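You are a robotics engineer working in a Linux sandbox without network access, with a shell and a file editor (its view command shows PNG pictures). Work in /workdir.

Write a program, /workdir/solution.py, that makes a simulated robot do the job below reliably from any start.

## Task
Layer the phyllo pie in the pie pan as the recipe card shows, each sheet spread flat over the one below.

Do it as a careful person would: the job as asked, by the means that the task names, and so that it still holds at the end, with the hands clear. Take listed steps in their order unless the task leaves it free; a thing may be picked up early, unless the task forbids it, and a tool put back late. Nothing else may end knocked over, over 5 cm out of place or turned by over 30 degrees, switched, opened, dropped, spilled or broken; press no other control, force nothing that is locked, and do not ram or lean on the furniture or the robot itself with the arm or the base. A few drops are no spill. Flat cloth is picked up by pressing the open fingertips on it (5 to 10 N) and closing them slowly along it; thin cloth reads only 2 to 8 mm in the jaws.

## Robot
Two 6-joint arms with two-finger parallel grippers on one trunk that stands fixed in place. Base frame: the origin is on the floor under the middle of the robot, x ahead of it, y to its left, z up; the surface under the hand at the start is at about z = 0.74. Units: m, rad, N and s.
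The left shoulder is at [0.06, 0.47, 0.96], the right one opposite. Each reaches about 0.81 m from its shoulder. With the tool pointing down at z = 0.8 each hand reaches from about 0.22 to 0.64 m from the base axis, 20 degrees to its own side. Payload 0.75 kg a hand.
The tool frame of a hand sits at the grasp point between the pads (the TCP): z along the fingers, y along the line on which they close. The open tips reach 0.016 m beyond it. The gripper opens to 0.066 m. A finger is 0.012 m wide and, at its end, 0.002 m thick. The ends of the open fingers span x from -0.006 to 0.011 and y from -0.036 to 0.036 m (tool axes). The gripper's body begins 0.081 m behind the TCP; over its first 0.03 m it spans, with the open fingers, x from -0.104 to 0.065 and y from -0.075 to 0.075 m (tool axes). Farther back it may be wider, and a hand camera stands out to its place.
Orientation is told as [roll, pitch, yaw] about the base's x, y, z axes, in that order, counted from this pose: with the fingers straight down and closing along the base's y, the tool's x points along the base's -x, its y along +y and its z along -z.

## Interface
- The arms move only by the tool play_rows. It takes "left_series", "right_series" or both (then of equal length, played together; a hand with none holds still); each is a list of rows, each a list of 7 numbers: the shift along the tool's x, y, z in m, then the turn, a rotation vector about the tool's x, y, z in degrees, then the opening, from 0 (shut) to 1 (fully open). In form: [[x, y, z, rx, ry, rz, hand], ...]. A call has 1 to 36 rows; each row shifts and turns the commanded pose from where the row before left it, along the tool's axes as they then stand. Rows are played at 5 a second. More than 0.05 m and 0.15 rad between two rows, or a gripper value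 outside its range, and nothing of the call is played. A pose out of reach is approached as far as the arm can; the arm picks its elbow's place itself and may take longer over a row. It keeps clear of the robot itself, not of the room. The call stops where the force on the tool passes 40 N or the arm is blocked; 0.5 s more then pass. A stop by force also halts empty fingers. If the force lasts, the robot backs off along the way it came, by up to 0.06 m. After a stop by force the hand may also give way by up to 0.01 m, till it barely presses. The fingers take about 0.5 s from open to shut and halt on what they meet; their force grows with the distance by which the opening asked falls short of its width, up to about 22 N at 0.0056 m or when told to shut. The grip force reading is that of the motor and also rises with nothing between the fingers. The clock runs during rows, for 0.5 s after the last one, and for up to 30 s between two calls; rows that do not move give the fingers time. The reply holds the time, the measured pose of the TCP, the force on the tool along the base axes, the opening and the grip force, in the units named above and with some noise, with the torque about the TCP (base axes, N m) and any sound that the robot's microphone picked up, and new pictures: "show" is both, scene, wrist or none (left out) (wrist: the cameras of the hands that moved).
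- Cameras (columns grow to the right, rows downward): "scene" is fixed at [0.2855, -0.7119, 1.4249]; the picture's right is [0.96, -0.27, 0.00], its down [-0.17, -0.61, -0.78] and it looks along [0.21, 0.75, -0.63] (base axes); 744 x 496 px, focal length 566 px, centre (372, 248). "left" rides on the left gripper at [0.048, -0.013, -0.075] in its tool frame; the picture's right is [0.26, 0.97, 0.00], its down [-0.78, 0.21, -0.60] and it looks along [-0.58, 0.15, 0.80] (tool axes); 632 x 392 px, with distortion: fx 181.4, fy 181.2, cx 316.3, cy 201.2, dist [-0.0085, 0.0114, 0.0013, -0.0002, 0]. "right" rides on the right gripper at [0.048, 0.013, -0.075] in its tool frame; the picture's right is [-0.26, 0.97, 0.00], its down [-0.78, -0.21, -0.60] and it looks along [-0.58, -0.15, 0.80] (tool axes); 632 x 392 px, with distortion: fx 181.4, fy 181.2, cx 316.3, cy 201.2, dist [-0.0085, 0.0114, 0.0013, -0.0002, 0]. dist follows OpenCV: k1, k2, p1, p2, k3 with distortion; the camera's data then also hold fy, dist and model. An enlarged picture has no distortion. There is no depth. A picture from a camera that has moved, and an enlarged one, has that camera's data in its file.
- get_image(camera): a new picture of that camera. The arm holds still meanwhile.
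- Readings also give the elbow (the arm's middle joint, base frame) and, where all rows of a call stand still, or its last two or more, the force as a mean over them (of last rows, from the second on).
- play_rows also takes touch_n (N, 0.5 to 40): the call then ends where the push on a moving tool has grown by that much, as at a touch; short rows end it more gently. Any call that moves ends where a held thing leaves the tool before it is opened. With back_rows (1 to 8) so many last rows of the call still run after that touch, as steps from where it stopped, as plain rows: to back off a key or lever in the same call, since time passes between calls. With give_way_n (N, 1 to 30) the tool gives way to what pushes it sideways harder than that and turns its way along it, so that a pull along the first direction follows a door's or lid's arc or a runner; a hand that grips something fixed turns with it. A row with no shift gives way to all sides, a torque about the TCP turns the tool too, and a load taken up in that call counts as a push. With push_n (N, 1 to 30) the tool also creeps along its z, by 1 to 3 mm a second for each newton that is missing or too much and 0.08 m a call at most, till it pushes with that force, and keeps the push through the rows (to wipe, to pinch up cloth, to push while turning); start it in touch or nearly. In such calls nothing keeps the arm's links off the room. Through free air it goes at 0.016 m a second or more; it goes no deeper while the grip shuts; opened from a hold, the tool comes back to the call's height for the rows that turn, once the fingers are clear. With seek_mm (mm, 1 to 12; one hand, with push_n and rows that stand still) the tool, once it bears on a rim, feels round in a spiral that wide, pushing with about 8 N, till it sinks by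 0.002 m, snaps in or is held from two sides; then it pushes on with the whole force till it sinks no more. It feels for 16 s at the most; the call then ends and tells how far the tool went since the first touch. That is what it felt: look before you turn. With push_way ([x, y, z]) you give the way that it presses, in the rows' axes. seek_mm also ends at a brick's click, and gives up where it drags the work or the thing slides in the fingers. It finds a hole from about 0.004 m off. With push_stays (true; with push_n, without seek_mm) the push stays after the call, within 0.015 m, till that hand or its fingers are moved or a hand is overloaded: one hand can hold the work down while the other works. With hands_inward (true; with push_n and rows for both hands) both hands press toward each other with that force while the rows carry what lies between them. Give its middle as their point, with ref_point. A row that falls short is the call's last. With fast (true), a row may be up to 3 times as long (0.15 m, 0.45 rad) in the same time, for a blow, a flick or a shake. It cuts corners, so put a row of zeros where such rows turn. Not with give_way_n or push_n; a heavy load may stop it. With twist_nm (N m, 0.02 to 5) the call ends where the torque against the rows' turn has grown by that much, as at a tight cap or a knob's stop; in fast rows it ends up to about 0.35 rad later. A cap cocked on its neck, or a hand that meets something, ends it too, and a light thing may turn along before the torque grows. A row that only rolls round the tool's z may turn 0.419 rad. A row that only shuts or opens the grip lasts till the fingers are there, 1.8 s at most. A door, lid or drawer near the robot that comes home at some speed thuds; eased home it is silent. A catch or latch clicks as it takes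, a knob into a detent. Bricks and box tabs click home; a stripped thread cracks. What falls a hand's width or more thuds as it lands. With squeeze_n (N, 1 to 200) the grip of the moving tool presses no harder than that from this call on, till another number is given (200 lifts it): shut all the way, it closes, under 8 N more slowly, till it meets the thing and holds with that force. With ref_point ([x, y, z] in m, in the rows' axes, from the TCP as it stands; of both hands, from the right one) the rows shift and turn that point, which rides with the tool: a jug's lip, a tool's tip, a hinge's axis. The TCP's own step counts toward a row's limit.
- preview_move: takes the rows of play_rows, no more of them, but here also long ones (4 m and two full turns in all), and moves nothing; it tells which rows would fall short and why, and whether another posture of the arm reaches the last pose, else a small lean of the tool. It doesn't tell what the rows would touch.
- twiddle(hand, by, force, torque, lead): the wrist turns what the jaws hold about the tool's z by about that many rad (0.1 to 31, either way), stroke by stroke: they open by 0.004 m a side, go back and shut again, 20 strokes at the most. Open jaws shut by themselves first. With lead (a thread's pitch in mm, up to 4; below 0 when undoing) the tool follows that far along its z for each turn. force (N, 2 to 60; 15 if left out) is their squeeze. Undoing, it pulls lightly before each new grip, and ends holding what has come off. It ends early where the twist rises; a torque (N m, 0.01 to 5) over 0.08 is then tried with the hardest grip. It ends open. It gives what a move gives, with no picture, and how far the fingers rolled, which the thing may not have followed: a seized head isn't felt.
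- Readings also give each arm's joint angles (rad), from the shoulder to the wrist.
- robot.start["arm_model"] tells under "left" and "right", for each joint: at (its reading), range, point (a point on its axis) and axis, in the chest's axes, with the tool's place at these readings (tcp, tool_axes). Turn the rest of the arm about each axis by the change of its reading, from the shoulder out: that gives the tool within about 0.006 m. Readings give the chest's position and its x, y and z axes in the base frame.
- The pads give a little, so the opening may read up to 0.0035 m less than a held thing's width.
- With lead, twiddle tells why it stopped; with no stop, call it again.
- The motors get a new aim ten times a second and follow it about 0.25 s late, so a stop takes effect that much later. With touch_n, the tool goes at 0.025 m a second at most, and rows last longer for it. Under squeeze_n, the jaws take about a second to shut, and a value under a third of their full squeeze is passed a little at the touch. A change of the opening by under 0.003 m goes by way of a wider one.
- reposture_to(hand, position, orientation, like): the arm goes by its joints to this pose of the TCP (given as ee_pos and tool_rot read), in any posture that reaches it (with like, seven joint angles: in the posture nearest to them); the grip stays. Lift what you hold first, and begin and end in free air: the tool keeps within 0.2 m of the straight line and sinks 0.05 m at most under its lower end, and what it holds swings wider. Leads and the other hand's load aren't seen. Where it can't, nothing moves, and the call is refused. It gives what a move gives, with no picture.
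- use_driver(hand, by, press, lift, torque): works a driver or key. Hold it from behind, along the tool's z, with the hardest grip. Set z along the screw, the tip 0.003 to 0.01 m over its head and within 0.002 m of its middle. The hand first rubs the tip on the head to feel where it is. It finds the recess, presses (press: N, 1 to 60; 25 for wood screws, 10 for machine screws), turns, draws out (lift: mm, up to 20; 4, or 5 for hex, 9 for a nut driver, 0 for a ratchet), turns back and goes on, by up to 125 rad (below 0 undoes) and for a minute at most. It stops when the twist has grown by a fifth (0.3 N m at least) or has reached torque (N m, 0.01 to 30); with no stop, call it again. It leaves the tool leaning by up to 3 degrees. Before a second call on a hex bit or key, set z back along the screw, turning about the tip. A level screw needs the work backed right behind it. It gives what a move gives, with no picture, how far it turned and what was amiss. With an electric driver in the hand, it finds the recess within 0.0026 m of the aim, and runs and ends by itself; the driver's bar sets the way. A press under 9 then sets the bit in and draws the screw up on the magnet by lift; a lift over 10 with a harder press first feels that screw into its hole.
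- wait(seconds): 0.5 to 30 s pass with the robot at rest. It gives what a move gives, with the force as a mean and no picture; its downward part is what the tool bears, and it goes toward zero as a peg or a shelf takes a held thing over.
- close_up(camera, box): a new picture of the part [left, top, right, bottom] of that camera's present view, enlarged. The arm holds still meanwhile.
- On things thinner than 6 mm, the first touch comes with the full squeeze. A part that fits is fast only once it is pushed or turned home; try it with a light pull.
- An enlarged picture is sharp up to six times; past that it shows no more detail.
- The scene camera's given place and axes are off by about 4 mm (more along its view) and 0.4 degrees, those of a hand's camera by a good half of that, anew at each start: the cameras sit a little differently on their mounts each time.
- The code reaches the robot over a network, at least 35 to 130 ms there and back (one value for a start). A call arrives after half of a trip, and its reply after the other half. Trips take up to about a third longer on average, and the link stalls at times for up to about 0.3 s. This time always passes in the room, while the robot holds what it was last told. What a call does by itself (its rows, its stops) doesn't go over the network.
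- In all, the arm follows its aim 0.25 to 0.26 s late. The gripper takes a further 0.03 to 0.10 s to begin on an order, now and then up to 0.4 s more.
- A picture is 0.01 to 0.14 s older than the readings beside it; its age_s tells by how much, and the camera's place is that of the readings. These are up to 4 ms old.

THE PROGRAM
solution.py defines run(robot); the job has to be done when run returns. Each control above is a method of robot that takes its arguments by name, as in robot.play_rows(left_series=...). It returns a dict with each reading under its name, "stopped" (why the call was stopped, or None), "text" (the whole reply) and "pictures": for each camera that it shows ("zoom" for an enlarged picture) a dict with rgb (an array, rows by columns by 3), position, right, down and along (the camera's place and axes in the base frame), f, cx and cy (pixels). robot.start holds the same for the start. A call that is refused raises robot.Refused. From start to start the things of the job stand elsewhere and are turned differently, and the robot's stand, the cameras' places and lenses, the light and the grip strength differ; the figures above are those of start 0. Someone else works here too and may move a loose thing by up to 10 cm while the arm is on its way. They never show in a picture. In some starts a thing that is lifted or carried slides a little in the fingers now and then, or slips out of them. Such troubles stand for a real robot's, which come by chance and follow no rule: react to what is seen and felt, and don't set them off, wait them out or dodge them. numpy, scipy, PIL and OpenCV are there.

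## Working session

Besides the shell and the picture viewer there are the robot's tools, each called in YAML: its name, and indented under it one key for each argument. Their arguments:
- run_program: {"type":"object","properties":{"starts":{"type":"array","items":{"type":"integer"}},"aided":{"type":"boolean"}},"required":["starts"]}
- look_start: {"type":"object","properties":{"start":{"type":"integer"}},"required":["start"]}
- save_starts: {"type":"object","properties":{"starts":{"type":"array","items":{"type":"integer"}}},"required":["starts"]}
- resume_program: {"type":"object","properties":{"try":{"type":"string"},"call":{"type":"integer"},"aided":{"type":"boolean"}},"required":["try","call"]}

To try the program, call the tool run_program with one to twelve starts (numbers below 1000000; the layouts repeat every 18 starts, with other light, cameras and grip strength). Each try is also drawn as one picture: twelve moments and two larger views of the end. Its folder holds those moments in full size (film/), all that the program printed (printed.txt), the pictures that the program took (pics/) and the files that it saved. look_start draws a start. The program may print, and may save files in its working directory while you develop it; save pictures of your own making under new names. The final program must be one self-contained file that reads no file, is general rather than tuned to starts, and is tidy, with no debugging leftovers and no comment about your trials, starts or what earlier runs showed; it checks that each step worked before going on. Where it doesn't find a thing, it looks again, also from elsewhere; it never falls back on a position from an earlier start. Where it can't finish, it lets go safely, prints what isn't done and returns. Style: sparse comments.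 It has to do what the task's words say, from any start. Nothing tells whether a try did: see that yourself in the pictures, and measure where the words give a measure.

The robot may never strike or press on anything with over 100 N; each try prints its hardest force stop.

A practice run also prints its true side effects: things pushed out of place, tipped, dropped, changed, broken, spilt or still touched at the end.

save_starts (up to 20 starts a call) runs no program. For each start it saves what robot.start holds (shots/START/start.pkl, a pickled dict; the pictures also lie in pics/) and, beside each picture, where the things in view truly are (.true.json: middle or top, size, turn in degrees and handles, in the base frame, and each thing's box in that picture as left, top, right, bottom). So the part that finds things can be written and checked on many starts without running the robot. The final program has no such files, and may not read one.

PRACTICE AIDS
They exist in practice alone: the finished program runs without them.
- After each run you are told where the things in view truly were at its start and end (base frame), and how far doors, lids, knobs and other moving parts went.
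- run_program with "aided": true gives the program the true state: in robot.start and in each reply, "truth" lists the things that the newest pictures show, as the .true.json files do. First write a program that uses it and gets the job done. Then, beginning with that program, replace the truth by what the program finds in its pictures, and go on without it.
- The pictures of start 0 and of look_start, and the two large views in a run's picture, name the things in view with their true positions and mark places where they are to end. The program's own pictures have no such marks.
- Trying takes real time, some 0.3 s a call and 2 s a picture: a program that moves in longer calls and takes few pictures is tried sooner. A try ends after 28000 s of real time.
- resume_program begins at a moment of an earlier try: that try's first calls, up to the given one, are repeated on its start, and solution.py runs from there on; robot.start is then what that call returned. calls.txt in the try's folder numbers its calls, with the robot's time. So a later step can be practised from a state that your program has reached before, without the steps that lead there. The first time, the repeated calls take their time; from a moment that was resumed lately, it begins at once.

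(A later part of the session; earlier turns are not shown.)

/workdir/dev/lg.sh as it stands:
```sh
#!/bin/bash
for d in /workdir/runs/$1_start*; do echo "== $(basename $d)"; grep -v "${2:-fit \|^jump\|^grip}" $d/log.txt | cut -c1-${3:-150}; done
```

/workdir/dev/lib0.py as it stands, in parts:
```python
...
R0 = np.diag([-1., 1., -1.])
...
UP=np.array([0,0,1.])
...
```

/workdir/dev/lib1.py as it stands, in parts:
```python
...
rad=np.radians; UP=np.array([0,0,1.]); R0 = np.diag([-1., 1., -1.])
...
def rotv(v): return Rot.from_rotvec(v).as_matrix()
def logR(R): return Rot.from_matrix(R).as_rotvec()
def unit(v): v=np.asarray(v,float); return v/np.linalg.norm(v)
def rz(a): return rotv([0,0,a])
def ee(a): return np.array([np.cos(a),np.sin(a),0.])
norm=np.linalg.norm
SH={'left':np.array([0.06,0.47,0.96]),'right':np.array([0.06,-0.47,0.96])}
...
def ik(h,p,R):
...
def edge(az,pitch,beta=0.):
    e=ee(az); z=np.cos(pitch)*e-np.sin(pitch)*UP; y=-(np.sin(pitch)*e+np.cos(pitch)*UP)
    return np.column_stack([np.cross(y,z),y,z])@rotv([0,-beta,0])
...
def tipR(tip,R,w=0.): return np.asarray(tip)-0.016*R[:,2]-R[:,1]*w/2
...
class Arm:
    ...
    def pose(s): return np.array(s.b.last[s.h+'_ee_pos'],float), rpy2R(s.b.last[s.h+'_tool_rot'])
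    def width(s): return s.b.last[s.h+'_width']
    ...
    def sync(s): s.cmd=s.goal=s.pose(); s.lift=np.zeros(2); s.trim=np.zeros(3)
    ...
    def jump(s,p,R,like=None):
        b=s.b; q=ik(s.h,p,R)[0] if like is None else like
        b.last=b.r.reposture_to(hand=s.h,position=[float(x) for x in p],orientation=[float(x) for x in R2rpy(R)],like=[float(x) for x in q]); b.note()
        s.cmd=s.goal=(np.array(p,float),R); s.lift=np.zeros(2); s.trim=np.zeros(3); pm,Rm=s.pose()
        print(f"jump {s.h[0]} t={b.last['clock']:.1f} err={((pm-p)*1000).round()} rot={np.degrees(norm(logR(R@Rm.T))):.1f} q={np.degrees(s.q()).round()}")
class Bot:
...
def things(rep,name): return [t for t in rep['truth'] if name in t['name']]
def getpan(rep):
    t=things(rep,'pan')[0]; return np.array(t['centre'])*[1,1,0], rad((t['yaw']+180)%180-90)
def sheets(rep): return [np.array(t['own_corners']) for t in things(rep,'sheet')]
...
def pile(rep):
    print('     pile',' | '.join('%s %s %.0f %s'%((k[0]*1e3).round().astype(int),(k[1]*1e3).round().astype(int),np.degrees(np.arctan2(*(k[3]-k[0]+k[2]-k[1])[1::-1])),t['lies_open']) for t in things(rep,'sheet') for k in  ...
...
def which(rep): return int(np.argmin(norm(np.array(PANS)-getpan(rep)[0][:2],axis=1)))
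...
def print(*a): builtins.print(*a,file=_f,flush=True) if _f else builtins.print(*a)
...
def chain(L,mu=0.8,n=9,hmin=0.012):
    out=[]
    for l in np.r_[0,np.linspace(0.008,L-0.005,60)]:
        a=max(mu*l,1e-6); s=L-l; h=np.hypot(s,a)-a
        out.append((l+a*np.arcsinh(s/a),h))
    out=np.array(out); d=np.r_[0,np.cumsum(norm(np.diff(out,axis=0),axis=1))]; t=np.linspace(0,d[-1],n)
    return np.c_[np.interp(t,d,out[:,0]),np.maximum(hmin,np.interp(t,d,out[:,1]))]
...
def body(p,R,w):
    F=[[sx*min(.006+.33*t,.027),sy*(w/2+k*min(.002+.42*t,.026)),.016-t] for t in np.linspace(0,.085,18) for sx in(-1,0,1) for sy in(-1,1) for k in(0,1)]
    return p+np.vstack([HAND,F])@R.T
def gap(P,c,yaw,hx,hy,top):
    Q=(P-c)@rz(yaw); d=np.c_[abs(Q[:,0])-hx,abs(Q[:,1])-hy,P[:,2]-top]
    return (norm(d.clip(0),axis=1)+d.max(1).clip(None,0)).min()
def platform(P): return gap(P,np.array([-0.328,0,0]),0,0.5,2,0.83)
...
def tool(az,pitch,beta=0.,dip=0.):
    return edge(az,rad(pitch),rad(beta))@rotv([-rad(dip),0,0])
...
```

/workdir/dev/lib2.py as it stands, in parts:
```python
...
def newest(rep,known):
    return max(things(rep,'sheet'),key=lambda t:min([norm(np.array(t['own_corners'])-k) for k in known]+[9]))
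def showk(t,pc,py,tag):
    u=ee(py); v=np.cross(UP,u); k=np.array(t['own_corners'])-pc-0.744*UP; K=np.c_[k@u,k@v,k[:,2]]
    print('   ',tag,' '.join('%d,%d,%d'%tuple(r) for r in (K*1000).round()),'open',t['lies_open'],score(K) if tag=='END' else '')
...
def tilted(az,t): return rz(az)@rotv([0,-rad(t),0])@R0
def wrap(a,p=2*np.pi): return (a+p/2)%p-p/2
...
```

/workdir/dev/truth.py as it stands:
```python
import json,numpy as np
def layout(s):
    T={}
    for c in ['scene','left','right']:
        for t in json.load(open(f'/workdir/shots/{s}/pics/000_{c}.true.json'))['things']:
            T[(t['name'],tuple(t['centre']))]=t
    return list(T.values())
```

```bash
cd /workdir; cat > dev/lib3.py <<'EOF'
def strain(h,p,R):
    q,r=ik(h,p,R); q=np.degrees(q)
    return np.array([(r-0.592)/0.01,(q[1]-65)/4,(14-q[5])/10,(q[5]-115)/10,(abs(q[4])-125)/15,(abs(q[6])-160)/10]),q
def settle(h,tip,want,R0,obst=None,w=0.,prev=None,wt=(1,1,1)):
    def res(x):
        R=rotv(x)@R0; p=tipR(tip,R,w); s,q=strain(h,p,R)
        g=[-obst(body(p,R,w))/0.005 if obst else 0,0 if prev is None else (abs(q[4]-prev[4])-25)/20]
        return np.r_[logR(want.T@R)*wt,2*np.r_[s,g].clip(0)]
    s=least_squares(res,np.zeros(3),max_nfev=30,x_scale=0.2,xtol=1e-3,ftol=1e-3); R=rotv(s.x)@R0
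    return R,s.fun
def gripR(e,phi,beta):
    return edge(np.arctan2(e[1],e[0]),rad(phi),rad(beta))
def drag_path(T,y,pc,py,ga,gc,h_d,extra,m0=0.4,m1=0.6,z1=0.744):
    off=np.arctan2(-0.178-gc,0.242-ga); e0=ee(y+off); L=np.hypot(0.242-ga,-0.178-gc)
    e=ee(py+off); end=pc+rz(py)@[ga-0.121,gc+0.089,0]; far=end+L*e
    tilt=lambda X:65-30*np.clip((X/L-0.4)/0.6,0,1)**1.5
    C=chain(L,0.45,40,0.028); j=np.argmin(abs(C[:,1]-h_d)); X,h=C[j]; l=L-np.sqrt(h*h+0.09*h); ell=X-0.67*l+extra
    P0=T+(L-X+ell)*e0; P1=far-X*e+ell*e; D=norm(P1-P0); t=np.linspace(0,1,400)[:,None]
    pos=(2*t**3-3*t*t+1)*P0-(t**3-2*t*t+t)*m0*D*e0+(3*t*t-2*t**3)*P1-(t**3-t*t)*m1*D*e
    vel=np.gradient(pos,axis=0); vel/=norm(vel,axis=1)[:,None]; H=pos+ell*vel+(0.772+(z1-0.772)*np.clip((t-0.3)/0.5,0,1)+h)*UP
    s=np.r_[0,np.cumsum(norm(np.diff(H,axis=0),axis=1))]; idx=np.searchsorted(s,np.linspace(0,s[-1],int(s[-1]/0.03)+1)).clip(0,399)
    up=[(T+(L-x)*e0+(0.772+g)*UP,e0,tilt(x)) for x,g in C[j:][::-4][1:]]
    mid=[(H[i],-vel[i],tilt(X)) for i in idx]
    down=[(far-x*e+(z1+g)*UP,e,tilt(x)) for x,g in C[j:][::-4][::-1]]
    return up,mid,down
def sheet_plan(h,K,y,pc,py,beta,h_d=0.13,extra=0.03,ga=0.021,gc=-0.018,z1=0.744,**kw):
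    u=ee(y); v=np.cross(UP,u); W=0.066
    room=lambda P:min(platform(P)-0.02,gap(P,pc,py,0.145,0.1125,0.764)-0.006,P[:,2].min()-0.745)
    board=lambda P:min(room(P),gap(P,K+0.14*u-0.124*v,y,0.115,0.135,0.772))
    over=lambda P:min(platform(P)-0.02,(P[:,2]+0.02*(np.maximum(abs((P-pc)@ee(py))-0.125,abs((P-pc)@ee(py+np.pi/2))-0.095)<0)).min()-0.768)
    at=lambda a,c,z:K+a*u+c*v+z*UP
    def cost(al,p):
        R=tool(y+rad(al),p); v=0
        for tip in (at(-0.015,-0.011,0.752),at(0.014,-0.012,0.752)):
            P=tipR(tip,R,W); v=max(v,strain(h,P,R)[0].max(),-room(body(P,R,W))/0.005)
        return 100*v+abs(p-42)+0.4*abs(al-(-12 if h=='right' else -35)),v,al,p
    _,v1,al,p=min(cost(al,p) for al in range(-70,1,10) for p in range(35,66,5)); R1=tool(y+rad(al),p)
    T=at(ga,gc,0); up,mid,down=drag_path(T,y,pc,py,ga,gc,h_d,extra,z1=z1,**kw)
    want=tool(y+rad(beta-36),35)
    R3,f=settle(h,T+0.781*UP,want,R1,board,0.04,wt=(0.5,1.5,1)); R=R3; v3=f[3:].max()/2
    az=np.arctan2(-R3[1,1],-R3[0,1]); beta=np.degrees(wrap(az-y))+36+np.degrees(np.arcsin(np.clip(R3[:,2]@ee(az+np.pi/2),-1,1)))
    out=[]; q=strain(h,tipR(T+0.781*UP,R),R)[1]; worst=np.zeros(3); viol=np.zeros(8)
    for part in (up,mid,down):
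        o=[]
        for tip,e,phi in part:
            R,f=settle(h,tip,gripR(e,phi,beta),R,over,0.02*(part is down),q,wt=(0.7,1,0.7)); q=strain(h,tipR(tip,R),R)[1]; o.append((tip,R))
            worst=np.maximum(worst,np.degrees(abs(f[:3]/(0.7,1,0.7)))); viol=np.maximum(viol,f[3:]/2)
        out.append(o)
    info='scoop %d,%d v%.1f grip b%.0f p%.0f v%.1f dev %s viol %s'%(al,p,v1,beta,-np.degrees(np.arcsin(R3[2,2])),v3,worst.round().astype(int),{i:round(float(x),1) for i,x in enumerate(viol) if x>0.3})
    return R1,R3,out,info
EOF
cat > dev/t8.py <<'EOF'
import sys,builtins
src=''.join(open(f'/workdir/dev/lib{i}.py').read() for i in (1,2,3)); g={'__name__':'lib1'}; exec(src,g); globals().update({k:v for k,v in g.items() if k!='__name__'})
from truth import layout
for n in range(18):
    rep={'truth':layout(n)}; pc,py=getpan(rep); S=sorted(sheets(rep),key=lambda k:-k[0][1])
    if len(S)<3: print(n,'sheets not all seen',len(S)); continue
    for h,i,beta in (('right',0,50),('right',2,50),('left',2,10)):
        k=S[i]; d=k[3]-k[0]
        if h=='left' and norm(k[0][:2]-SH[h][:2])>0.75: continue
        print(n,h[0],i,sheet_plan(h,k[0]*[1,1,0],np.arctan2(d[1],d[0]),pc,py,beta)[3])
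EOF
cd dev; time python t8.py
```

```text
0 r 0 scoop 0,55 v0.0 grip b50 p35 v0.0 dev [30 18  4] viol {}
0 r 2 scoop -10,40 v0.0 grip b50 p35 v0.0 dev [30 16  4] viol {}
0 l 2 scoop -50,35 v2.2 grip b-0 p21 v0.8 dev [42 46 29] viol {0: 3.6, 1: 4.4, 2: 0.6, 7: 1.2}
1 r 0 scoop -60,45 v0.0 grip b48 p50 v0.0 dev [43 21  8] viol {}
1 r 2 scoop -40,65 v0.0 grip b50 p57 v0.0 dev [40 20  9] viol {}
1 l 2 scoop -70,55 v0.2 grip b6 p47 v0.0 dev [17 10  4] viol {}
2 r 0 scoop -10,45 v0.0 grip b50 p35 v0.0 dev [13  8  2] viol {}
2 r 2 scoop -10,40 v0.0 grip b50 p35 v0.0 dev [15  8  2] viol {}
3 r 0 scoop -20,40 v0.0 grip b36 p52 v0.0 dev [37 25 22] viol {}
3 r 2 scoop -30,40 v0.0 grip b23 p51 v0.0 dev [40 29 11] viol {}
4 r 0 scoop -10,55 v0.0 grip b50 p35 v0.0 dev [46 23 13] viol {}
4 r 2 scoop -10,50 v0.0 grip b49 p41 v0.0 dev [39 24 13] viol {}
4 l 2 scoop -70,40 v0.1 grip b-13 p39 v0.0 dev [28 23  9] viol {}
5 r 0 scoop -60,65 v2.7 grip b47 p62 v0.0 dev [37 17 13] viol {}
5 r 2 scoop -60,65 v2.3 grip b44 p61 v0.0 dev [31 16  8] viol {}
6 r 0 scoop -10,45 v0.0 grip b50 p35 v0.0 dev [26 15  4] viol {}
6 r 2 scoop -10,40 v0.0 grip b50 p35 v0.0 dev [28 16  4] viol {}
6 l 2 scoop -40,40 v0.3 grip b10 p36 v0.0 dev [36 22  9] viol {0: 1.5, 1: 2.7, 2: 0.7}
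7 r 0 scoop -10,55 v0.0 grip b48 p52 v0.0 dev [29 18 23] viol {}
7 r 2 scoop -10,45 v0.0 grip b38 p53 v0.0 dev [29 20 17] viol {}
8 r 0 scoop -10,40 v0.0 grip b50 p37 v0.0 dev [15 11  6] viol {}
8 r 2 scoop -10,40 v0.0 grip b45 p44 v0.0 dev [18 13 10] viol {}
9 r 0 scoop -10,40 v0.0 grip b50 p35 v0.0 dev [67 28 19] viol {1: 0.9, 2: 0.5}
9 r 2 scoop -10,45 v0.0 grip b50 p35 v0.0 dev [63 27 14] viol {1: 0.5}
9 l 2 scoop -40,40 v0.0 grip b10 p38 v0.0 dev [31 37  8] viol {1: 0.4}
10 r 0 scoop -10,40 v0.0 grip b50 p35 v0.0 dev [66 30 27] viol {0: 3.0, 1: 3.7, 2: 0.4, 7: 0.6}
10 r 2 scoop -10,40 v0.0 grip b50 p35 v0.0 dev [67 28 32] viol {0: 2.8, 1: 3.6, 2: 1.0}
10 l 2 scoop -30,40 v0.0 grip b10 p35 v0.0 dev [35 59 32] viol {0: 0.8, 1: 2.0, 2: 0.9}
11 r 0 scoop -10,40 v0.0 grip b41 p47 v0.0 dev [27 21  7] viol {}
11 r 2 scoop -20,40 v0.0 grip b34 p51 v0.0 dev [28 23 15] viol {}
12 r 0 scoop 0,45 v0.0 grip b50 p35 v0.0 dev [45 23  9] viol {}
12 r 2 scoop -20,45 v0.0 grip b50 p35 v0.0 dev [48 23 10] viol {}
12 l 2 scoop -30,35 v0.0 grip b10 p35 v0.0 dev [31 42 24] viol {}
13 r 0 scoop -10,45 v0.0 grip b50 p35 v0.0 dev [61 29 28] viol {0: 2.7, 1: 3.6, 2: 0.7, 6: 0.6, 7: 0.5}
13 r 2 scoop -10,40 v0.0 grip b48 p44 v0.0 dev [59 28 26] viol {0: 2.2, 1: 3.4, 2: 0.6, 6: 0.6, 7: 0.4}
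13 l 2 scoop -50,45 v0.0 grip b-3 p48 v0.0 dev [21  9  3] viol {}
14 r 0 scoop -10,40 v0.0 grip b50 p35 v0.0 dev [67 30 27] viol {0: 0.5, 1: 1.7, 2: 0.8}
14 r 2 scoop -10,40 v0.0 grip b50 p35 v0.0 dev [60 30 16] viol {1: 1.0, 2: 0.5}
14 l 2 scoop -50,40 v0.0 grip b4 p38 v0.0 dev [32 37  8] viol {}
15 r 0 scoop -70,65 v0.0 grip b44 p52 v0.0 dev [44 24 11] viol {}
15 r 2 scoop -10,65 v0.0 grip b48 p53 v0.0 dev [35 21 17] viol {}
15 l 2 scoop -60,40 v4.2 grip b-32 p20 v1.3 dev [54 84 43] viol {0: 1.5, 1: 4.0, 2: 0.8, 7: 0.9}
16 r 0 scoop -50,50 v0.0 grip b48 p45 v0.0 dev [72 24 31] viol {0: 2.1, 1: 3.4, 2: 0.6, 7: 0.4}
16 r 2 scoop -50,50 v0.0 grip b48 p45 v0.0 dev [68 37 25] viol {0: 0.7, 1: 2.0, 2: 0.9}
16 l 2 scoop -70,40 v0.2 grip b-8 p36 v0.0 dev [32 38 10] viol {}
17 r 0 scoop -30,40 v0.0 grip b50 p35 v0.0 dev [20  9 11] viol {}
17 r 2 scoop -40,45 v0.0 grip b47 p48 v0.0 dev [20 13 18] viol {}
real	0m23.539s
user	0m23.431s
sys	0m0.080s
```

```bash
cd /workdir; python - <<'EOF'
s=open('dev/lib3.py').read()
a=s.index('def drag_path'); b=s.index('def sheet_plan')
s=s[:a]+'''def drag_path(T,y,pc,py,ga,gc,h_d,lam,m0=0.3,m1=0.6,z1=0.744):
    off=np.arctan2(-0.178-gc,0.242-ga); e0=ee(y+off); L=np.hypot(0.242-ga,-0.178-gc)
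    e=ee(py+off); end=pc+rz(py)@[ga-0.121,gc+0.089,0]; far=end+L*e
    tilt=lambda X:65-30*np.clip((X/L-0.4)/0.6,0,1)**1.5
    C=chain(L,0.45,40,0.012)[::-1]; span=lambda h:np.interp(h,C[:,1],C[:,0])
    P0=T+(L-lam)*e0; P1=far-lam*e; D=norm(P1-P0); t=np.linspace(0,1,400)[:,None]
    pos=(2*t**3-3*t*t+1)*P0-(t**3-2*t*t+t)*m0*D*e0+(3*t*t-2*t**3)*P1-(t**3-t*t)*m1*D*e
    vel=np.gradient(pos,axis=0); vel/=norm(vel,axis=1)[:,None]; hh=0.05+(h_d-0.05)*np.clip(t/0.25,0,1)
    H=pos+(span(hh)-lam)*vel+(0.772+(z1-0.772)*np.clip((t-0.3)/0.5,0,1)+hh)*UP
    s=np.r_[0,np.cumsum(norm(np.diff(H,axis=0),axis=1))]; idx=np.searchsorted(s,np.linspace(0,s[-1],int(s[-1]/0.03)+1)).clip(0,399)
    mid=[(H[i],-vel[i],tilt(span(hh[i,0]))) for i in idx]
    down=[(far-span(g)*e+(z1+g)*UP,e,tilt(span(g))) for g in np.linspace(h_d,0.028,6)[1:]]
    return mid[:1],mid[1:],down
'''+s[b:]
s=s.replace("h_d=0.13,extra=0.03,ga","h_d=0.13,extra=0.05,ga")
s=s.replace("for tip in (at(-0.015,-0.011,0.752),at(0.014,-0.012,0.752)):","for tip in (at(0.014,-0.012,0.752)-0.03*ee(y+rad(al)),at(0.014,-0.012,0.752)):")
s=s.replace("(q[5]-115)/10","(q[5]-119)/6")
s=s.replace("return R1,R3,out,info","return R1,ee(y+rad(al)),R3,out,info")
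open('dev/lib3.py','w').write(s)
s=open('dev/t8.py').read().replace("beta)[3]","beta)[-1]").replace("('left',2,10)","('left',0,0),('left',2,0)").replace("for n in range(18)","for n in (1,4,5,9,10,12,13,14,15,16)")
open('dev/t8.py','w').write(s)
EOF
cd dev; python t8.py
```

```text
1 r 0 scoop -40,50 v0.0 grip b48 p50 v0.0 dev [40 20 12] viol {}
1 r 2 scoop -60,40 v0.0 grip b8 p50 v0.0 dev [66 28 25] viol {}
1 l 0 scoop -40,50 v0.0 grip b-0 p46 v0.0 dev [15  8  4] viol {}
1 l 2 scoop -70,45 v0.0 grip b-0 p41 v0.0 dev [17 15  4] viol {}
4 r 0 scoop -10,55 v0.0 grip b50 p35 v0.0 dev [39 22 13] viol {}
4 r 2 scoop -10,50 v0.0 grip b49 p41 v0.0 dev [35 22  9] viol {}
4 l 0 scoop -50,50 v0.0 grip b-1 p48 v0.0 dev [14  9  4] viol {}
4 l 2 scoop -70,40 v0.3 grip b-14 p37 v0.0 dev [29 25  8] viol {}
5 r 0 scoop -70,65 v0.0 grip b49 p63 v0.0 dev [31 14 13] viol {}
5 r 2 scoop -70,60 v0.0 grip b45 p61 v0.0 dev [26 13 10] viol {}
5 l 0 scoop -70,45 v2.5 grip b-21 p37 v0.0 dev [45 74 24] viol {0: 0.5, 1: 1.5, 2: 0.7}
9 r 0 scoop -10,40 v0.0 grip b50 p35 v0.0 dev [59 25 14] viol {}
9 r 2 scoop -10,45 v0.0 grip b50 p35 v0.0 dev [53 24 11] viol {}
9 l 0 scoop -30,35 v0.0 grip b-0 p35 v0.0 dev [20 60  9] viol {}
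9 l 2 scoop -40,45 v0.0 grip b-0 p36 v0.0 dev [23 48  8] viol {1: 0.3}
10 r 0 scoop -10,40 v0.0 grip b50 p35 v0.0 dev [63 32 22] viol {0: 2.3, 1: 3.6, 2: 0.9, 7: 0.8}
10 r 2 scoop -10,40 v0.0 grip b50 p35 v0.0 dev [63 30 24] viol {0: 2.2, 1: 3.4, 2: 0.9, 7: 0.5}
10 l 0 scoop -40,50 v0.0 grip b0 p44 v0.0 dev [23 37  8] viol {}
10 l 2 scoop -30,40 v0.0 grip b0 p37 v0.0 dev [17 53 14] viol {0: 1.6, 1: 3.0, 2: 0.4}
12 r 0 scoop 0,45 v0.0 grip b50 p35 v0.0 dev [40 22 11] viol {}
12 r 2 scoop -20,40 v0.0 grip b50 p35 v0.0 dev [41 22  8] viol {}
12 l 0 scoop -20,60 v0.0 grip b1 p49 v0.0 dev [15 11  5] viol {}
12 l 2 scoop -30,35 v0.0 grip b-0 p35 v0.0 dev [18 50 23] viol {}
13 r 0 scoop -10,45 v0.0 grip b50 p35 v0.0 dev [58 32 20] viol {0: 2.1, 1: 3.5, 2: 0.7, 6: 0.7, 7: 0.8}
13 r 2 scoop -10,40 v0.0 grip b48 p44 v0.0 dev [57 28 24] viol {0: 1.8, 1: 3.2, 2: 0.6, 6: 0.6, 7: 0.5}
13 l 0 scoop -60,40 v0.0 grip b-0 p35 v0.0 dev [28 46  8] viol {}
13 l 2 scoop -60,45 v0.0 grip b-5 p43 v0.0 dev [14  9  4] viol {}
14 r 0 scoop -10,40 v0.0 grip b50 p35 v0.0 dev [63 27 14] viol {1: 0.7, 2: 0.4}
14 r 2 scoop -10,40 v0.0 grip b50 p35 v0.0 dev [57 25 15] viol {}
14 l 0 scoop -40,35 v0.0 grip b-0 p34 v0.0 dev [29 61 12] viol {}
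14 l 2 scoop -50,40 v0.1 grip b-0 p36 v0.0 dev [24 42  9] viol {}
15 r 0 scoop -70,55 v0.0 grip b50 p53 v0.0 dev [36 20 19] viol {}
15 r 2 scoop -60,45 v0.0 grip b41 p48 v0.0 dev [35 22 13] viol {}
15 l 0 scoop -70,50 v0.3 grip b-13 p48 v0.0 dev [22 20  5] viol {}
15 l 2 scoop -60,40 v4.2 grip b-35 p28 v1.4 dev [41 42 13] viol {1: 0.7}
16 r 0 scoop -50,45 v0.0 grip b50 p45 v0.0 dev [67 36 24] viol {0: 0.3, 1: 1.6, 2: 0.7}
16 r 2 scoop -50,45 v0.0 grip b50 p45 v0.0 dev [63 28 16] viol {1: 0.9, 2: 0.5}
16 l 0 scoop -50,50 v0.0 grip b-1 p47 v0.0 dev [17 26  6] viol {}
16 l 2 scoop -60,40 v0.1 grip b-7 p38 v0.0 dev [29 38  9] viol {}
```

```bash
cd /workdir; cat >> dev/lib3.py <<'EOF'
def fill(b,t,goal,py,sq=3):
    B=b.L; c=np.array(t['centre']); yaw=rad(t['yaw']); feta='feta' in t['name']
    _,azp,tp=min((tl+0.3*abs(d),py-np.pi/2+rad(d),tl) for d in range(0,91,15) for tl in range(0,46,5) if strain('left',goal,tilted(py-np.pi/2+rad(d),tl))[0][:2].max()<=0 or tl==45 and d==45)
    arm=np.arctan2(c[1]-0.47,c[0]-0.06); az=arm+wrap(yaw+np.pi/2-arm,np.pi if feta else np.pi/2)
    tl=min((abs(x-min(tp,30)),x) for x in range(0,46,5) if strain('left',c,tilted(az,x))[0].max()<=0 or x==0)[1]
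    R=tilted(az,tl); Rp=tilted(azp,tp); at=lambda p,R:p-0.011*R[:,2]
    B.jump(at(c+0.09*UP,R),R)
    B.go([(at(c+0.05*UP,R),R,1),(at(c+0.018*UP,R),R)],learn=0.7,quiet=True); B.go([(at(c-0.012*UP,R),R)],step=0.003,touch_n=3,quiet=True)
    z=(B.pose()[0]+0.011*R[:,2])[2]-c[2]; B.sync(); B.go([(B.goal[0]+0.002*UP,R),(None,None,None,2)],quiet=True); z2=(B.pose()[0]+0.011*R[:,2])[2]-c[2]
    B.go([(None,None,0,1),(None,None,0,8)],squeeze_n=sq,quiet=True); w0=B.width()
    B.go([(at(c+0.1*UP,R),R)],step=0.015,quiet=True); w1=B.width()
    B.go([(at(goal+0.1*UP,Rp),Rp),(at(goal+0.03*UP,Rp),Rp)],learn=0.7,quiet=True)
    B.go([(at(goal+(0.003+z2)*UP,Rp),Rp)],step=0.006,quiet=True)
    B.go([(None,None,min(1,(t['size'][0]+0.012)/0.066),3),(at(goal+0.1*UP,Rp),Rp)],step=0.015,quiet=True)
    b.last={**b.last,**b.r.get_image(camera='scene')}
    x=min(things(b.last,t['name']),key=lambda x:norm(np.array(x['centre'])-goal)); print('  fill',t['name'][:4],t['tilt'],'tilt',tl,tp,'touch %.1f %.1f'%(z*1e3,z2*1e3),'w',w0,w1,'placed',((np.array(x['centre'])-goal)*1e3).round(),x['tilt'])
EOF
cat > dev/e16.py <<'EOF'
def run(robot):
    b=Bot(robot); n=which(robot.start); pc,py=getpan(robot.start); pu=ee(py); pv=np.cross(UP,pu)
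    h='left' if n in (14,16) else 'right'; A=b.L if h=='left' else b.R
    K0=sorted(sheets(robot.start),key=lambda k:-k[0][1])
    for i in range(3):
        if h=='right': b.L.jump(np.array([0.42,0.45,1.03]),tool(rad(-70),45))
        else: b.R.jump(np.array([0.42,-0.48,1.03]),tool(rad(60),60))
        b.last={**b.last,**robot.get_image(camera='scene')}
        k=min(sheets(b.last),key=lambda k:norm(k[0]-K0[i][0])); d=k[3]-k[0]; y=np.arctan2(d[1],d[0]); K=k[0]*[1,1,0]; u=ee(y); v=np.cross(UP,u); W=0.066
        known=[s for s in sheets(b.last) if norm(s-k)>1e-6]
        def tell(tag): showk(newest(b.last,known),pc,py,tag)
        def P(a,c,z,R,w=W): return tipR(K+a*u+c*v+z*UP,R,w)
        R1,ez,R3,(up,mid,down),info=sheet_plan(h,K,y,pc,py,55 if h=='right' else 0,h_d=0.13,z1=0.744+0.005*i); print(info,'moved',((k[0]-K0[i][0])*1e3).round())
        ga,gc=0.021,-0.018; p0=P(0.014,-0.012,0.752,R1)
        A.jump(p0-0.03*ez+0.1*UP,R1)
        A.go([(p0-0.03*ez+0.028*UP,R1,1),(p0-0.03*ez,R1)],step=0.02,learn=0.7,quiet=True)
        A.go([(p0,R1),(P(0.019,-0.013,0.778,R1),R1),(P(ga,gc,0.781,R3,0.04),R3,0.6),(P(ga,gc,0.785,R3,0),R3,0,4),(None,None,0,2)],step=0.008,tag='grip',squeeze_n=200)
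        if A.width()<0.0006: print('MISSED'); pile(b.last)
        go=lambda ps:A.go([(tipR(t,R),R) for t,R in ps],step=0.012,ang=0.07,quiet=True)
        m=len(mid)*2//3
        go(up+mid[:m]); b.last={**b.last,**robot.get_image(camera='scene')}; go(mid[m:]); tell('in'); go(down)
        tip,R=down[-1]; zz=unit(R[:,2]*[1,1,0])
        A.go([(tipR(tip,R,0.02),R,0.3,3),(tipR(tip-0.035*zz+0.005*UP,R,0.02),R),(tipR(tip-0.045*zz+0.12*UP,R,0.02),R)],step=0.012,quiet=True,show='both'); tell('END')
        b.R.jump(np.array([0.42,-0.3,1.03]),tool(rad(30),70))
        if i<2:
            for t,s in zip(things(robot.start,('butter','feta')[i]),(1,-1)): fill(b,t,pc+0.05*s*pu+(0.749+0.011*i)*UP,py)
EOF
cat dev/lib1.py dev/lib2.py dev/lib3.py dev/e16.py > solution.py
```

```text
(no output)
```

run_program:
  starts: [10,13,5,14]
  aided: true

```text
start 10: the program ran to its end; ended at 196 s after 76 calls; force stops 0; side effects: none; picture: runs/019_start10/film.png
truly, at the start (base frame, m): half phyllo sheet middle [0.472, -0.262, 0.77], its own corners [[0.387, -0.138, 0.763], [0.33, -0.307, 0.763], [0.558, -0.385, 0.77], [0.616, -0.217, 0.77]], 100% lying open; half phyllo sheet middle [0.484, -0.229, 0.77], its own corners [[0.399, -0.106, 0.762], [0.341, -0.274, 0.763], [0.57, -0.352, 0.771], [0.627, -0.184, 0.77]], 100% lying open; half phyllo sheet middle [0.495, -0.195, 0.77], its own corners [[0.41, -0.072, 0.762], [0.352, -0.241, 0.764], [0.581, -0.319, 0.771], [0.639, -0.151, 0.77]], 100% lying open; butter pat middle [0.449, 0.283, 0.753], turned -161.0 degrees; butter pat middle [0.602, 0.287, 0.745], turned -123.0 degrees; feta slice middle [0.561, 0.392, 0.751], turned 132.0 degrees; feta slice middle [0.371, 0.487, 0.75], turned -51.0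 degrees; pie pan middle [0.534, 0.085, 0.752], turned -97.0 degrees; filling board middle [0.441, 0.361, 0.744], turned -90.0 degrees; dough board middle [0.503, -0.235, 0.755], turned -109.0 degrees
truly, at the end (base frame, m): half phyllo sheet middle [0.556, 0.117, 0.756], its own corners [[0.431, 0.178, 0.793], [0.45, 0.013, 0.745], [0.68, 0.051, 0.772], [0.661, 0.21, 0.787]], 98% lying open; half phyllo sheet middle [0.548, 0.112, 0.749], its own corners [[0.426, 0.19, 0.772], [0.431, 0.019, 0.748], [0.669, 0.031, 0.76], [0.665, 0.194, 0.777]], 99% lying open; half phyllo sheet middle [0.548, 0.098, 0.745], its own corners [[0.436, 0.197, 0.745], [0.419, 0.022, 0.746], [0.661, -0.002, 0.744], [0.678, 0.175, 0.745]], 100% lying open; butter pat middle [0.485, 0.338, 0.753], turned -161.0 degrees; butter pat middle [0.602, 0.287, 0.745], turned -123.0 degrees; feta slice middle [0.561, 0.392, 0.751], turned 132.0 degrees; feta slice middle [0.487, 0.091, 0.75], turned 172.0 degrees; pie pan middle [0.534, 0.085, 0.752], turned -97.0 degrees; dough board middle [0.503, -0.235, 0.755], turned -109.0 degrees; filling board middle [0.442, 0.36, 0.744], turned -90.0 degrees

start 13: the program crashed; ended at 161 s after 67 calls; force stops 0; side effects: none; picture: runs/019_start13/film.png
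truly, at the start (base frame, m): half phyllo sheet middle [0.479, -0.186, 0.77], its own corners [[0.339, -0.133, 0.763], [0.387, -0.304, 0.763], [0.62, -0.238, 0.77], [0.572, -0.067, 0.77]], 100% lying open; half phyllo sheet middle [0.47, -0.152, 0.77], its own corners [[0.33, -0.099, 0.762], [0.378, -0.27, 0.763], [0.611, -0.205, 0.771], [0.562, -0.033, 0.77]], 100% lying open; half phyllo sheet middle [0.46, -0.118, 0.77], its own corners [[0.32, -0.065, 0.762], [0.368, -0.236, 0.764], [0.601, -0.171, 0.771], [0.553, 0.0, 0.77]], 100% lying open; butter pat middle [0.391, 0.333, 0.753], turned -59.0 degrees; butter pat middle [0.378, 0.539, 0.749], turned 2.0 degrees; feta slice middle [0.311, 0.43, 0.753], turned 143.0 degrees; feta slice middle [0.435, 0.435, 0.753], turned -124.0 degrees; pie pan middle [0.45, 0.163, 0.752], turned -94.0 degrees; dough board middle [0.489, -0.146, 0.755], turned -74.0 degrees; filling board middle [0.372, 0.423, 0.744], turned -91.0 degrees
truly, at the end (base frame, m): half phyllo sheet middle [0.476, 0.187, 0.754], its own corners [[0.378, 0.24, 0.793], [0.362, 0.09, 0.747], [0.594, 0.106, 0.77], [0.586, 0.28, 0.76]], 98% lying open; half phyllo sheet middle [0.474, 0.163, 0.746], its own corners [[0.346, 0.237, 0.753], [0.365, 0.061, 0.753], [0.596, 0.089, 0.772], [0.583, 0.261, 0.755]], 100% lying open; half phyllo sheet middle [0.479, 0.205, 0.751], its own corners [[0.338, 0.256, 0.756], [0.385, 0.088, 0.745], [0.612, 0.151, 0.773], [0.564, 0.311, 0.74]], 100% lying open; butter pat middle [0.498, 0.165, 0.75], turned -95.0 degrees; butter pat middle [0.378, 0.541, 0.745], turned -4.0 degrees; feta slice middle [0.499, 0.164, 0.76], turned -5.0 degrees; feta slice middle [0.402, 0.169, 0.751], turned 175.0 degrees;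 pie pan middle [0.45, 0.163, 0.752], turned -94.0 degrees; filling board middle [0.372, 0.422, 0.744], turned -91.0 degrees; dough board middle [0.489, -0.146, 0.755], turned -74.0 degrees
Traceback (most recent call last):
  File "solution.py", line 312, in run
    A.jump(p0-0.03*ez+0.1*UP,R1)
    ~~~~~~^^^^^^^^^^^^^^^^^^^^^^
  File "solution.py", line 84, in jump
    b.last=b.r.reposture_to(hand=s.h,position=[float(x) for x in p],orientation=[float(x) for x in R2rpy(R)],like=[float(x) for x in q]); b.note()
           ~~~~~~~~~~~~~~~~^^^^^^^^^^^^^^^^^^^^^^^^^^^^^^^^^^^^^^^^^^^^^^^^^^^^^^^^^^^^^^^^^^^^^^^^^^^^^^^^^^^^^^^^^^^^^^^^^^^^^^^^^^^^^
Refused: it found no way there; nothing moved

start 5: the program ran to its end; ended at 204 s after 76 calls; force stops 0; side effects: none; picture: runs/019_start5/film.png
truly, at the start (base frame, m): half phyllo sheet middle [0.387, -0.363, 0.77], its own corners [[0.263, -0.279, 0.763], [0.27, -0.457, 0.763], [0.512, -0.447, 0.77], [0.504, -0.269, 0.77]], 100% lying open; half phyllo sheet middle [0.385, -0.328, 0.77], its own corners [[0.262, -0.245, 0.762], [0.269, -0.422, 0.763], [0.51, -0.412, 0.771], [0.503, -0.234, 0.77]], 100% lying open; half phyllo sheet middle [0.384, -0.293, 0.77], its own corners [[0.26, -0.21, 0.762], [0.267, -0.387, 0.764], [0.509, -0.377, 0.771], [0.501, -0.199, 0.77]], 100% lying open; butter pat middle [0.285, 0.137, 0.745], turned -105.0 degrees; butter pat middle [0.583, 0.34, 0.753], turned -33.0 degrees; feta slice middle [0.321, 0.291, 0.745], turned -64.0 degrees; feta slice middle [0.578, 0.145, 0.753], turned -166.0 degrees; pie pan middle [0.472, -0.052, 0.752], turned -90.0 degrees; filling board middle [0.511, 0.243, 0.744], turned -91.0 degrees; dough board middle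 [0.405, -0.327, 0.755], turned -88.0 degrees
truly, at the end (base frame, m): half phyllo sheet middle [0.475, -0.054, 0.749], its own corners [[0.362, 0.038, 0.772], [0.35, -0.136, 0.744], [0.592, -0.147, 0.745], [0.595, 0.024, 0.745]], 100% lying open; half phyllo sheet middle [0.475, -0.059, 0.748], its own corners [[0.357, 0.017, 0.771], [0.355, -0.149, 0.744], [0.598, -0.144, 0.744], [0.593, 0.031, 0.747]], 100% lying open; half phyllo sheet middle [0.48, -0.047, 0.745], its own corners [[0.35, 0.02, 0.76], [0.373, -0.152, 0.744], [0.611, -0.118, 0.753], [0.586, 0.054, 0.744]], 100% lying open; butter pat middle [0.529, -0.048, 0.749], turned -145.0 degrees; butter pat middle [0.591, 0.358, 0.75], turned -27.0 degrees; feta slice middle [0.321, 0.291, 0.745], turned -64.0 degrees; feta slice middle [0.578, 0.145, 0.753], turned -166.0 degrees; pie pan middle [0.472, -0.052, 0.752], turned -90.0 degrees; dough board middle [0.405, -0.328, 0.755], turned -88.0 degrees; filling board middle [0.511, 0.243, 0.744], turned -91.0 degrees; olive oil bottle middle [0.835, 0.45, 0.885], turned -77.0 degrees

start 14: the program ran to its end; ended at 197 s after 76 calls; force stops 0; side effects: none; picture: runs/019_start14/film.png
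truly, at the start (base frame, m): half phyllo sheet middle [0.446, -0.266, 0.77], its own corners [[0.336, -0.164, 0.763], [0.317, -0.341, 0.763], [0.557, -0.368, 0.77], [0.577, -0.191, 0.77]], 100% lying open; half phyllo sheet middle [0.45, -0.231, 0.77], its own corners [[0.34, -0.13, 0.762], [0.321, -0.306, 0.763], [0.561, -0.333, 0.771], [0.58, -0.156, 0.77]], 100% lying open; half phyllo sheet middle [0.454, -0.196, 0.77], its own corners [[0.344, -0.095, 0.762], [0.324, -0.272, 0.764], [0.565, -0.298, 0.771], [0.584, -0.121, 0.77]], 100% lying open; butter pat middle [0.394, 0.444, 0.745], turned 80.0 degrees; butter pat middle [0.581, 0.396, 0.753], turned 77.0 degrees; feta slice middle [0.667, 0.373, 0.752], turned 24.0 degrees; feta slice middle [0.436, 0.303, 0.75], turned -120.0 degrees; pie pan middle [0.509, 0.073, 0.752], turned -98.0 degrees; filling board middle [0.56, 0.367, 0.744], turned -81.0 degrees; dough board middle [0.47, -0.233, 0.755], turned -96.0 degrees
truly, at the end (base frame, m): half phyllo sheet middle [0.496, 0.064, 0.756], its own corners [[0.396, 0.167, 0.784], [0.362, -0.002, 0.762], [0.6, -0.042, 0.751], [0.622, 0.131, 0.746]], 100% lying open; half phyllo sheet middle [0.482, 0.056, 0.752], its own corners [[0.404, 0.174, 0.772], [0.342, 0.008, 0.769], [0.574, -0.048, 0.774], [0.622, 0.104, 0.744]], 99% lying open; half phyllo sheet middle [0.476, 0.069, 0.745], its own corners [[0.482, 0.159, 0.751], [0.438, -0.011, 0.746], [0.55, -0.041, 0.757], [0.599, 0.126, 0.744]], 79% lying open; butter pat middle [0.581, 0.396, 0.753], turned 77.0 degrees; feta slice middle [0.667, 0.373, 0.752], turned 24.0 degrees; pie pan middle [0.509, 0.073, 0.752], turned -98.0 degrees; dough board middle [0.47, -0.233, 0.755], turned -96.0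 degrees; filling board middle [0.561, 0.367, 0.744], turned -81.0 degrees
```

```bash
cd /workdir; dev/lg.sh 019 "^jump\|^grip\|end.*push\|resync the\|resync stop\|touch.*row" 190
```

```text
== 019_start10
scoop -10,40 v0.0 grip b55 p35 v0.0 dev [60 30 20] viol {0: 2.3, 1: 3.6, 2: 0.9, 7: 0.8} moved [0. 0. 0.]
   MSG right hand out of reach, approached as far as the arm can: row 7 (row 7: joint 2 at its end (1 is at the shoulder); short by 0.01 m and 0.0 rad)
   resync None
    in 62,29,161 -40,9,22 155,-123,17 244,6,66 open 0.66 
    END -116,94,9 -105,-81,0 138,-66,0 125,109,15 open 1.0 short [-2, -2, -1, 1, 0, -1] mid [10. 14.] yaw 4
  fill butt 0 tilt 25 25 touch 1.3 7.9 w 0.0007 0.0007 placed [ 18. 208.  -4.] 0
  fill butt 0 tilt 0 0 touch 11.4 21.7 w 0.0 0.0 placed [118. 196.  -4.] 0
scoop -10,40 v0.0 grip b55 p35 v0.0 dev [60 29 21] viol {0: 2.2, 1: 3.4, 2: 0.9, 7: 0.7} moved [ 0.  1. -1.]
   MSG right hand out of reach, approached as far as the arm can: row 12 (row 12: joint 2 at its end (1 is at the shoulder); short by 0.01 m and 0.035 rad)
   resync None
    in 60,29,158 -32,0,12 171,-126,17 250,8,76 open 0.69 
    END -123,94,17 -95,-78,1 140,-38,7 115,128,33 open 1.0 short [-3, -8, 0, -4, -6, -4] mid [ 9. 26.] yaw 9
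  fill feta 7 tilt 25 25 touch 6.5 17.7 w 0.0 0.0 placed [-23. 313.  -9.] 7
  fill feta 7 tilt 0 0 touch 3.1 6.6 w 0.0408 0.0408 placed [  3.  -0. -10.] 0
scoop -10,40 v0.0 grip b55 p35 v0.0 dev [60 29 22] viol {0: 2.1, 1: 3.2, 2: 0.8, 7: 0.6} moved [2. 1. 0.]
   MSG right hand out of reach, approached as far as the arm can: row 13 (row 13: joint 2 at its end (1 is at the shoulder); short by 0.009 m and 0.017 rad)
   resync None
    in 47,40,160 -25,-2,14 183,-89,8 242,56,73 open 0.66 
    END -114,80,49 -75,-82,1 149,-16,28 111,140,43 open 0.98 short [-5, -17, -10, -7, -20, -8] mid [18. 30.] yaw 16
== 019_start13
scoop -10,45 v0.0 grip b54 p40 v0.0 dev [56 30 19] viol {0: 2.1, 1: 3.5, 2: 0.7, 6: 0.8, 7: 0.8} moved [0. 0. 0.]
    in -44,21,156 -39,-109,36 182,-38,5 130,126,35 open 0.8 
   MSG right hand out of reach, approached as far as the arm can: row 12 (row 12: joint 2 at its end (1 is at the shoulder); short by 0.005 m and 0.017 rad)
    END -109,78,50 -58,-80,4 163,-1,30 103,161,10 open 0.99 short [-6, -5, -11, -6, -16, -11] mid [25. 39.] yaw 21
  fill butt 0 tilt 0 0 touch 0.5 5.2 w 0.0324 0.0324 placed [-1.  5.  1.] 0
  fill butt 14 tilt 0 0 touch 4.3 9.4 w 0.0 0.0 placed [99. -1.  1.] 0
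scoop -10,40 v0.0 grip b49 p44 v0.0 dev [56 28 24] viol {0: 1.7, 1: 3.1, 2: 0.6} moved [ 10. -30.   4.]
    in -39,21,161 -62,-98,35 165,-68,23 138,107,25 open 0.73 
   MSG right hand out of reach, approached as far as the arm can: row 12 (row 12: joint 2 at its end (1 is at the shoulder); short by 0.004 m and 0.017 rad)
    END -106,87,37 -83,-78,2 153,-45,27 128,126,16 open 1.0 short [-8, -4, -4, -3, -9, -7] mid [23. 22.] yaw 9
  fill feta 0 tilt 0 0 touch 1.3 4.7 w 0.0408 0.0408 placed [0. 4. 0.] 0
  fill feta 0 tilt 0 0 touch 0.6 6.3 w 0.0404 0.0404 placed [ 2.  3. -9.] 0
scoop 0,35 v10.6 grip b79 p22 v0.7 dev [28 54 17] viol {1: 1.4, 2: 0.4} moved [  7. 370. -10.]
== 019_start14
scoop -40,35 v0.0 grip b-0 p34 v0.0 dev [29 61 12] viol {} moved [0. 0. 0.]
   MSG left hand out of reach, approached as far as the arm can: row 26 (row 26: joint 6 at its end (1 is at the shoulder); short by 0.006 m and 0.052 rad)
   MSG left hand out of reach, approached as far as the arm can: row 1 (row 1: joint 6 at its end (1 is at the shoulder); short by 0.002 m and 0.052 rad)
   resync None
   MSG left hand out of reach, approached as far as the arm can: row 4 (row 4: joint 6 at its end (1 is at the shoulder); short by 0.013 m and 0.052 rad)
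   resync None
    in 57,-98,151 89,-157,36 84,-321,27 178,-178,-4 open 0.5 
   MSG left hand out of reach, approached as far as the arm can: row 26 (row 26: joint 6 at its end (1 is at the shoulder); short by 0.01 m and 0.017 rad)
    END -34,83,3 -29,-82,1 58,-108,15 84,63,0 open 0.75 short [-13, -4, -122, -151, -88, -116] mid [ 20. -11.] yaw -13
  fill butt 0 tilt 10 20 touch 2.9 7.7 w 0.0323 0.0323 placed [ 22. 330.   4.] 0
  fill butt 0 tilt 0 0 touch 2.1 11.3 w 0.0006 0.0006 placed [102. -14.   0.] 0
scoop -40,45 v0.0 grip b-0 p40 v0.0 dev [25 32  8] viol {} moved [ 0.  1. -3.]
    in -49,38,156 -133,-48,32 79,-144,0 115,18,0 open 0.71 
    END -120,79,44 -156,-88,25 80,-118,30 109,45,0 open 1.0 short [-6, -10, -6, -3, -19, -3] mid [-22. -20.] yaw -8
  fill feta 12 tilt 20 20 touch 8.2 24.7 w 0.0 0.0 placed [-123.  237.  -10.] 6
  fill feta 6 tilt 0 0 touch -2.7 3.6 w 0.0399 0.0399 placed [ 4.  1. -9.] 1
scoop -50,45 v0.0 grip b-0 p37 v0.0 dev [26 40 10] viol {} moved [3. 6. 2.]
    in -47,36,160 -95,-103,59 115,-93,0 108,83,1 open 0.69 
    END -125,77,40 -135,-95,18 106,-101,7 104,73,2 open 1.0 short [-4, -4, -10, 0, -6, -8] mid [-13. -11.] yaw -1
== 019_start5
scoop -70,65 v0.0 grip b25 p64 v0.0 dev [47 21 12] viol {} moved [0. 0. 0.]
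    in -49,32,153 -102,-100,49 126,-71,0 99,102,0 open 0.74 
    END -121,71,17 -99,-101,0 140,-64,12 113,106,0 open 1.0 short [-4, -5, -5, 0, -6, -4] mid [8. 3.] yaw 9
  fill butt 0 tilt 30 45 touch 5.8 10.5 w 0.0322 0.0322 placed [7. 4. 0.] 0
  fill butt 0 tilt 20 20 touch -0.4 10.3 w 0.0 0.0 placed [107.   4.   0.] 0
scoop -70,65 v0.0 grip b27 p64 v0.0 dev [42 20  7] viol {} moved [-1.  1.  1.]
    in -47,33,154 -110,-81,35 126,-104,1 124,73,3 open 0.79 
    END -113,69,28 -117,-96,0 126,-91,4 121,80,8 open 1.0 short [-11, -7, -7, 1, -11, -4] mid [ 4. -9.] yaw 2
  fill feta 0 tilt 30 40 touch 13.9 18.8 w 0.0 0.0 placed [ 56. 197.  -7.] 0
  fill feta 0 tilt 20 20 touch 8.4 23.5 w 0.0 0.0 placed [156. 197.  -7.] 0
scoop -70,60 v0.0 grip b46 p62 v0.0 dev [25 13 10] viol {} moved [ 0.  0. -1.]
    in -43,36,166 -95,-99,66 115,-98,0 121,71,1 open 0.66 
    END -110,90,28 -122,-84,0 120,-95,1 123,75,1 open 1.0 short [-1, -8, -7, 0, -4, -8] mid [ 3. -4.] yaw -3
```

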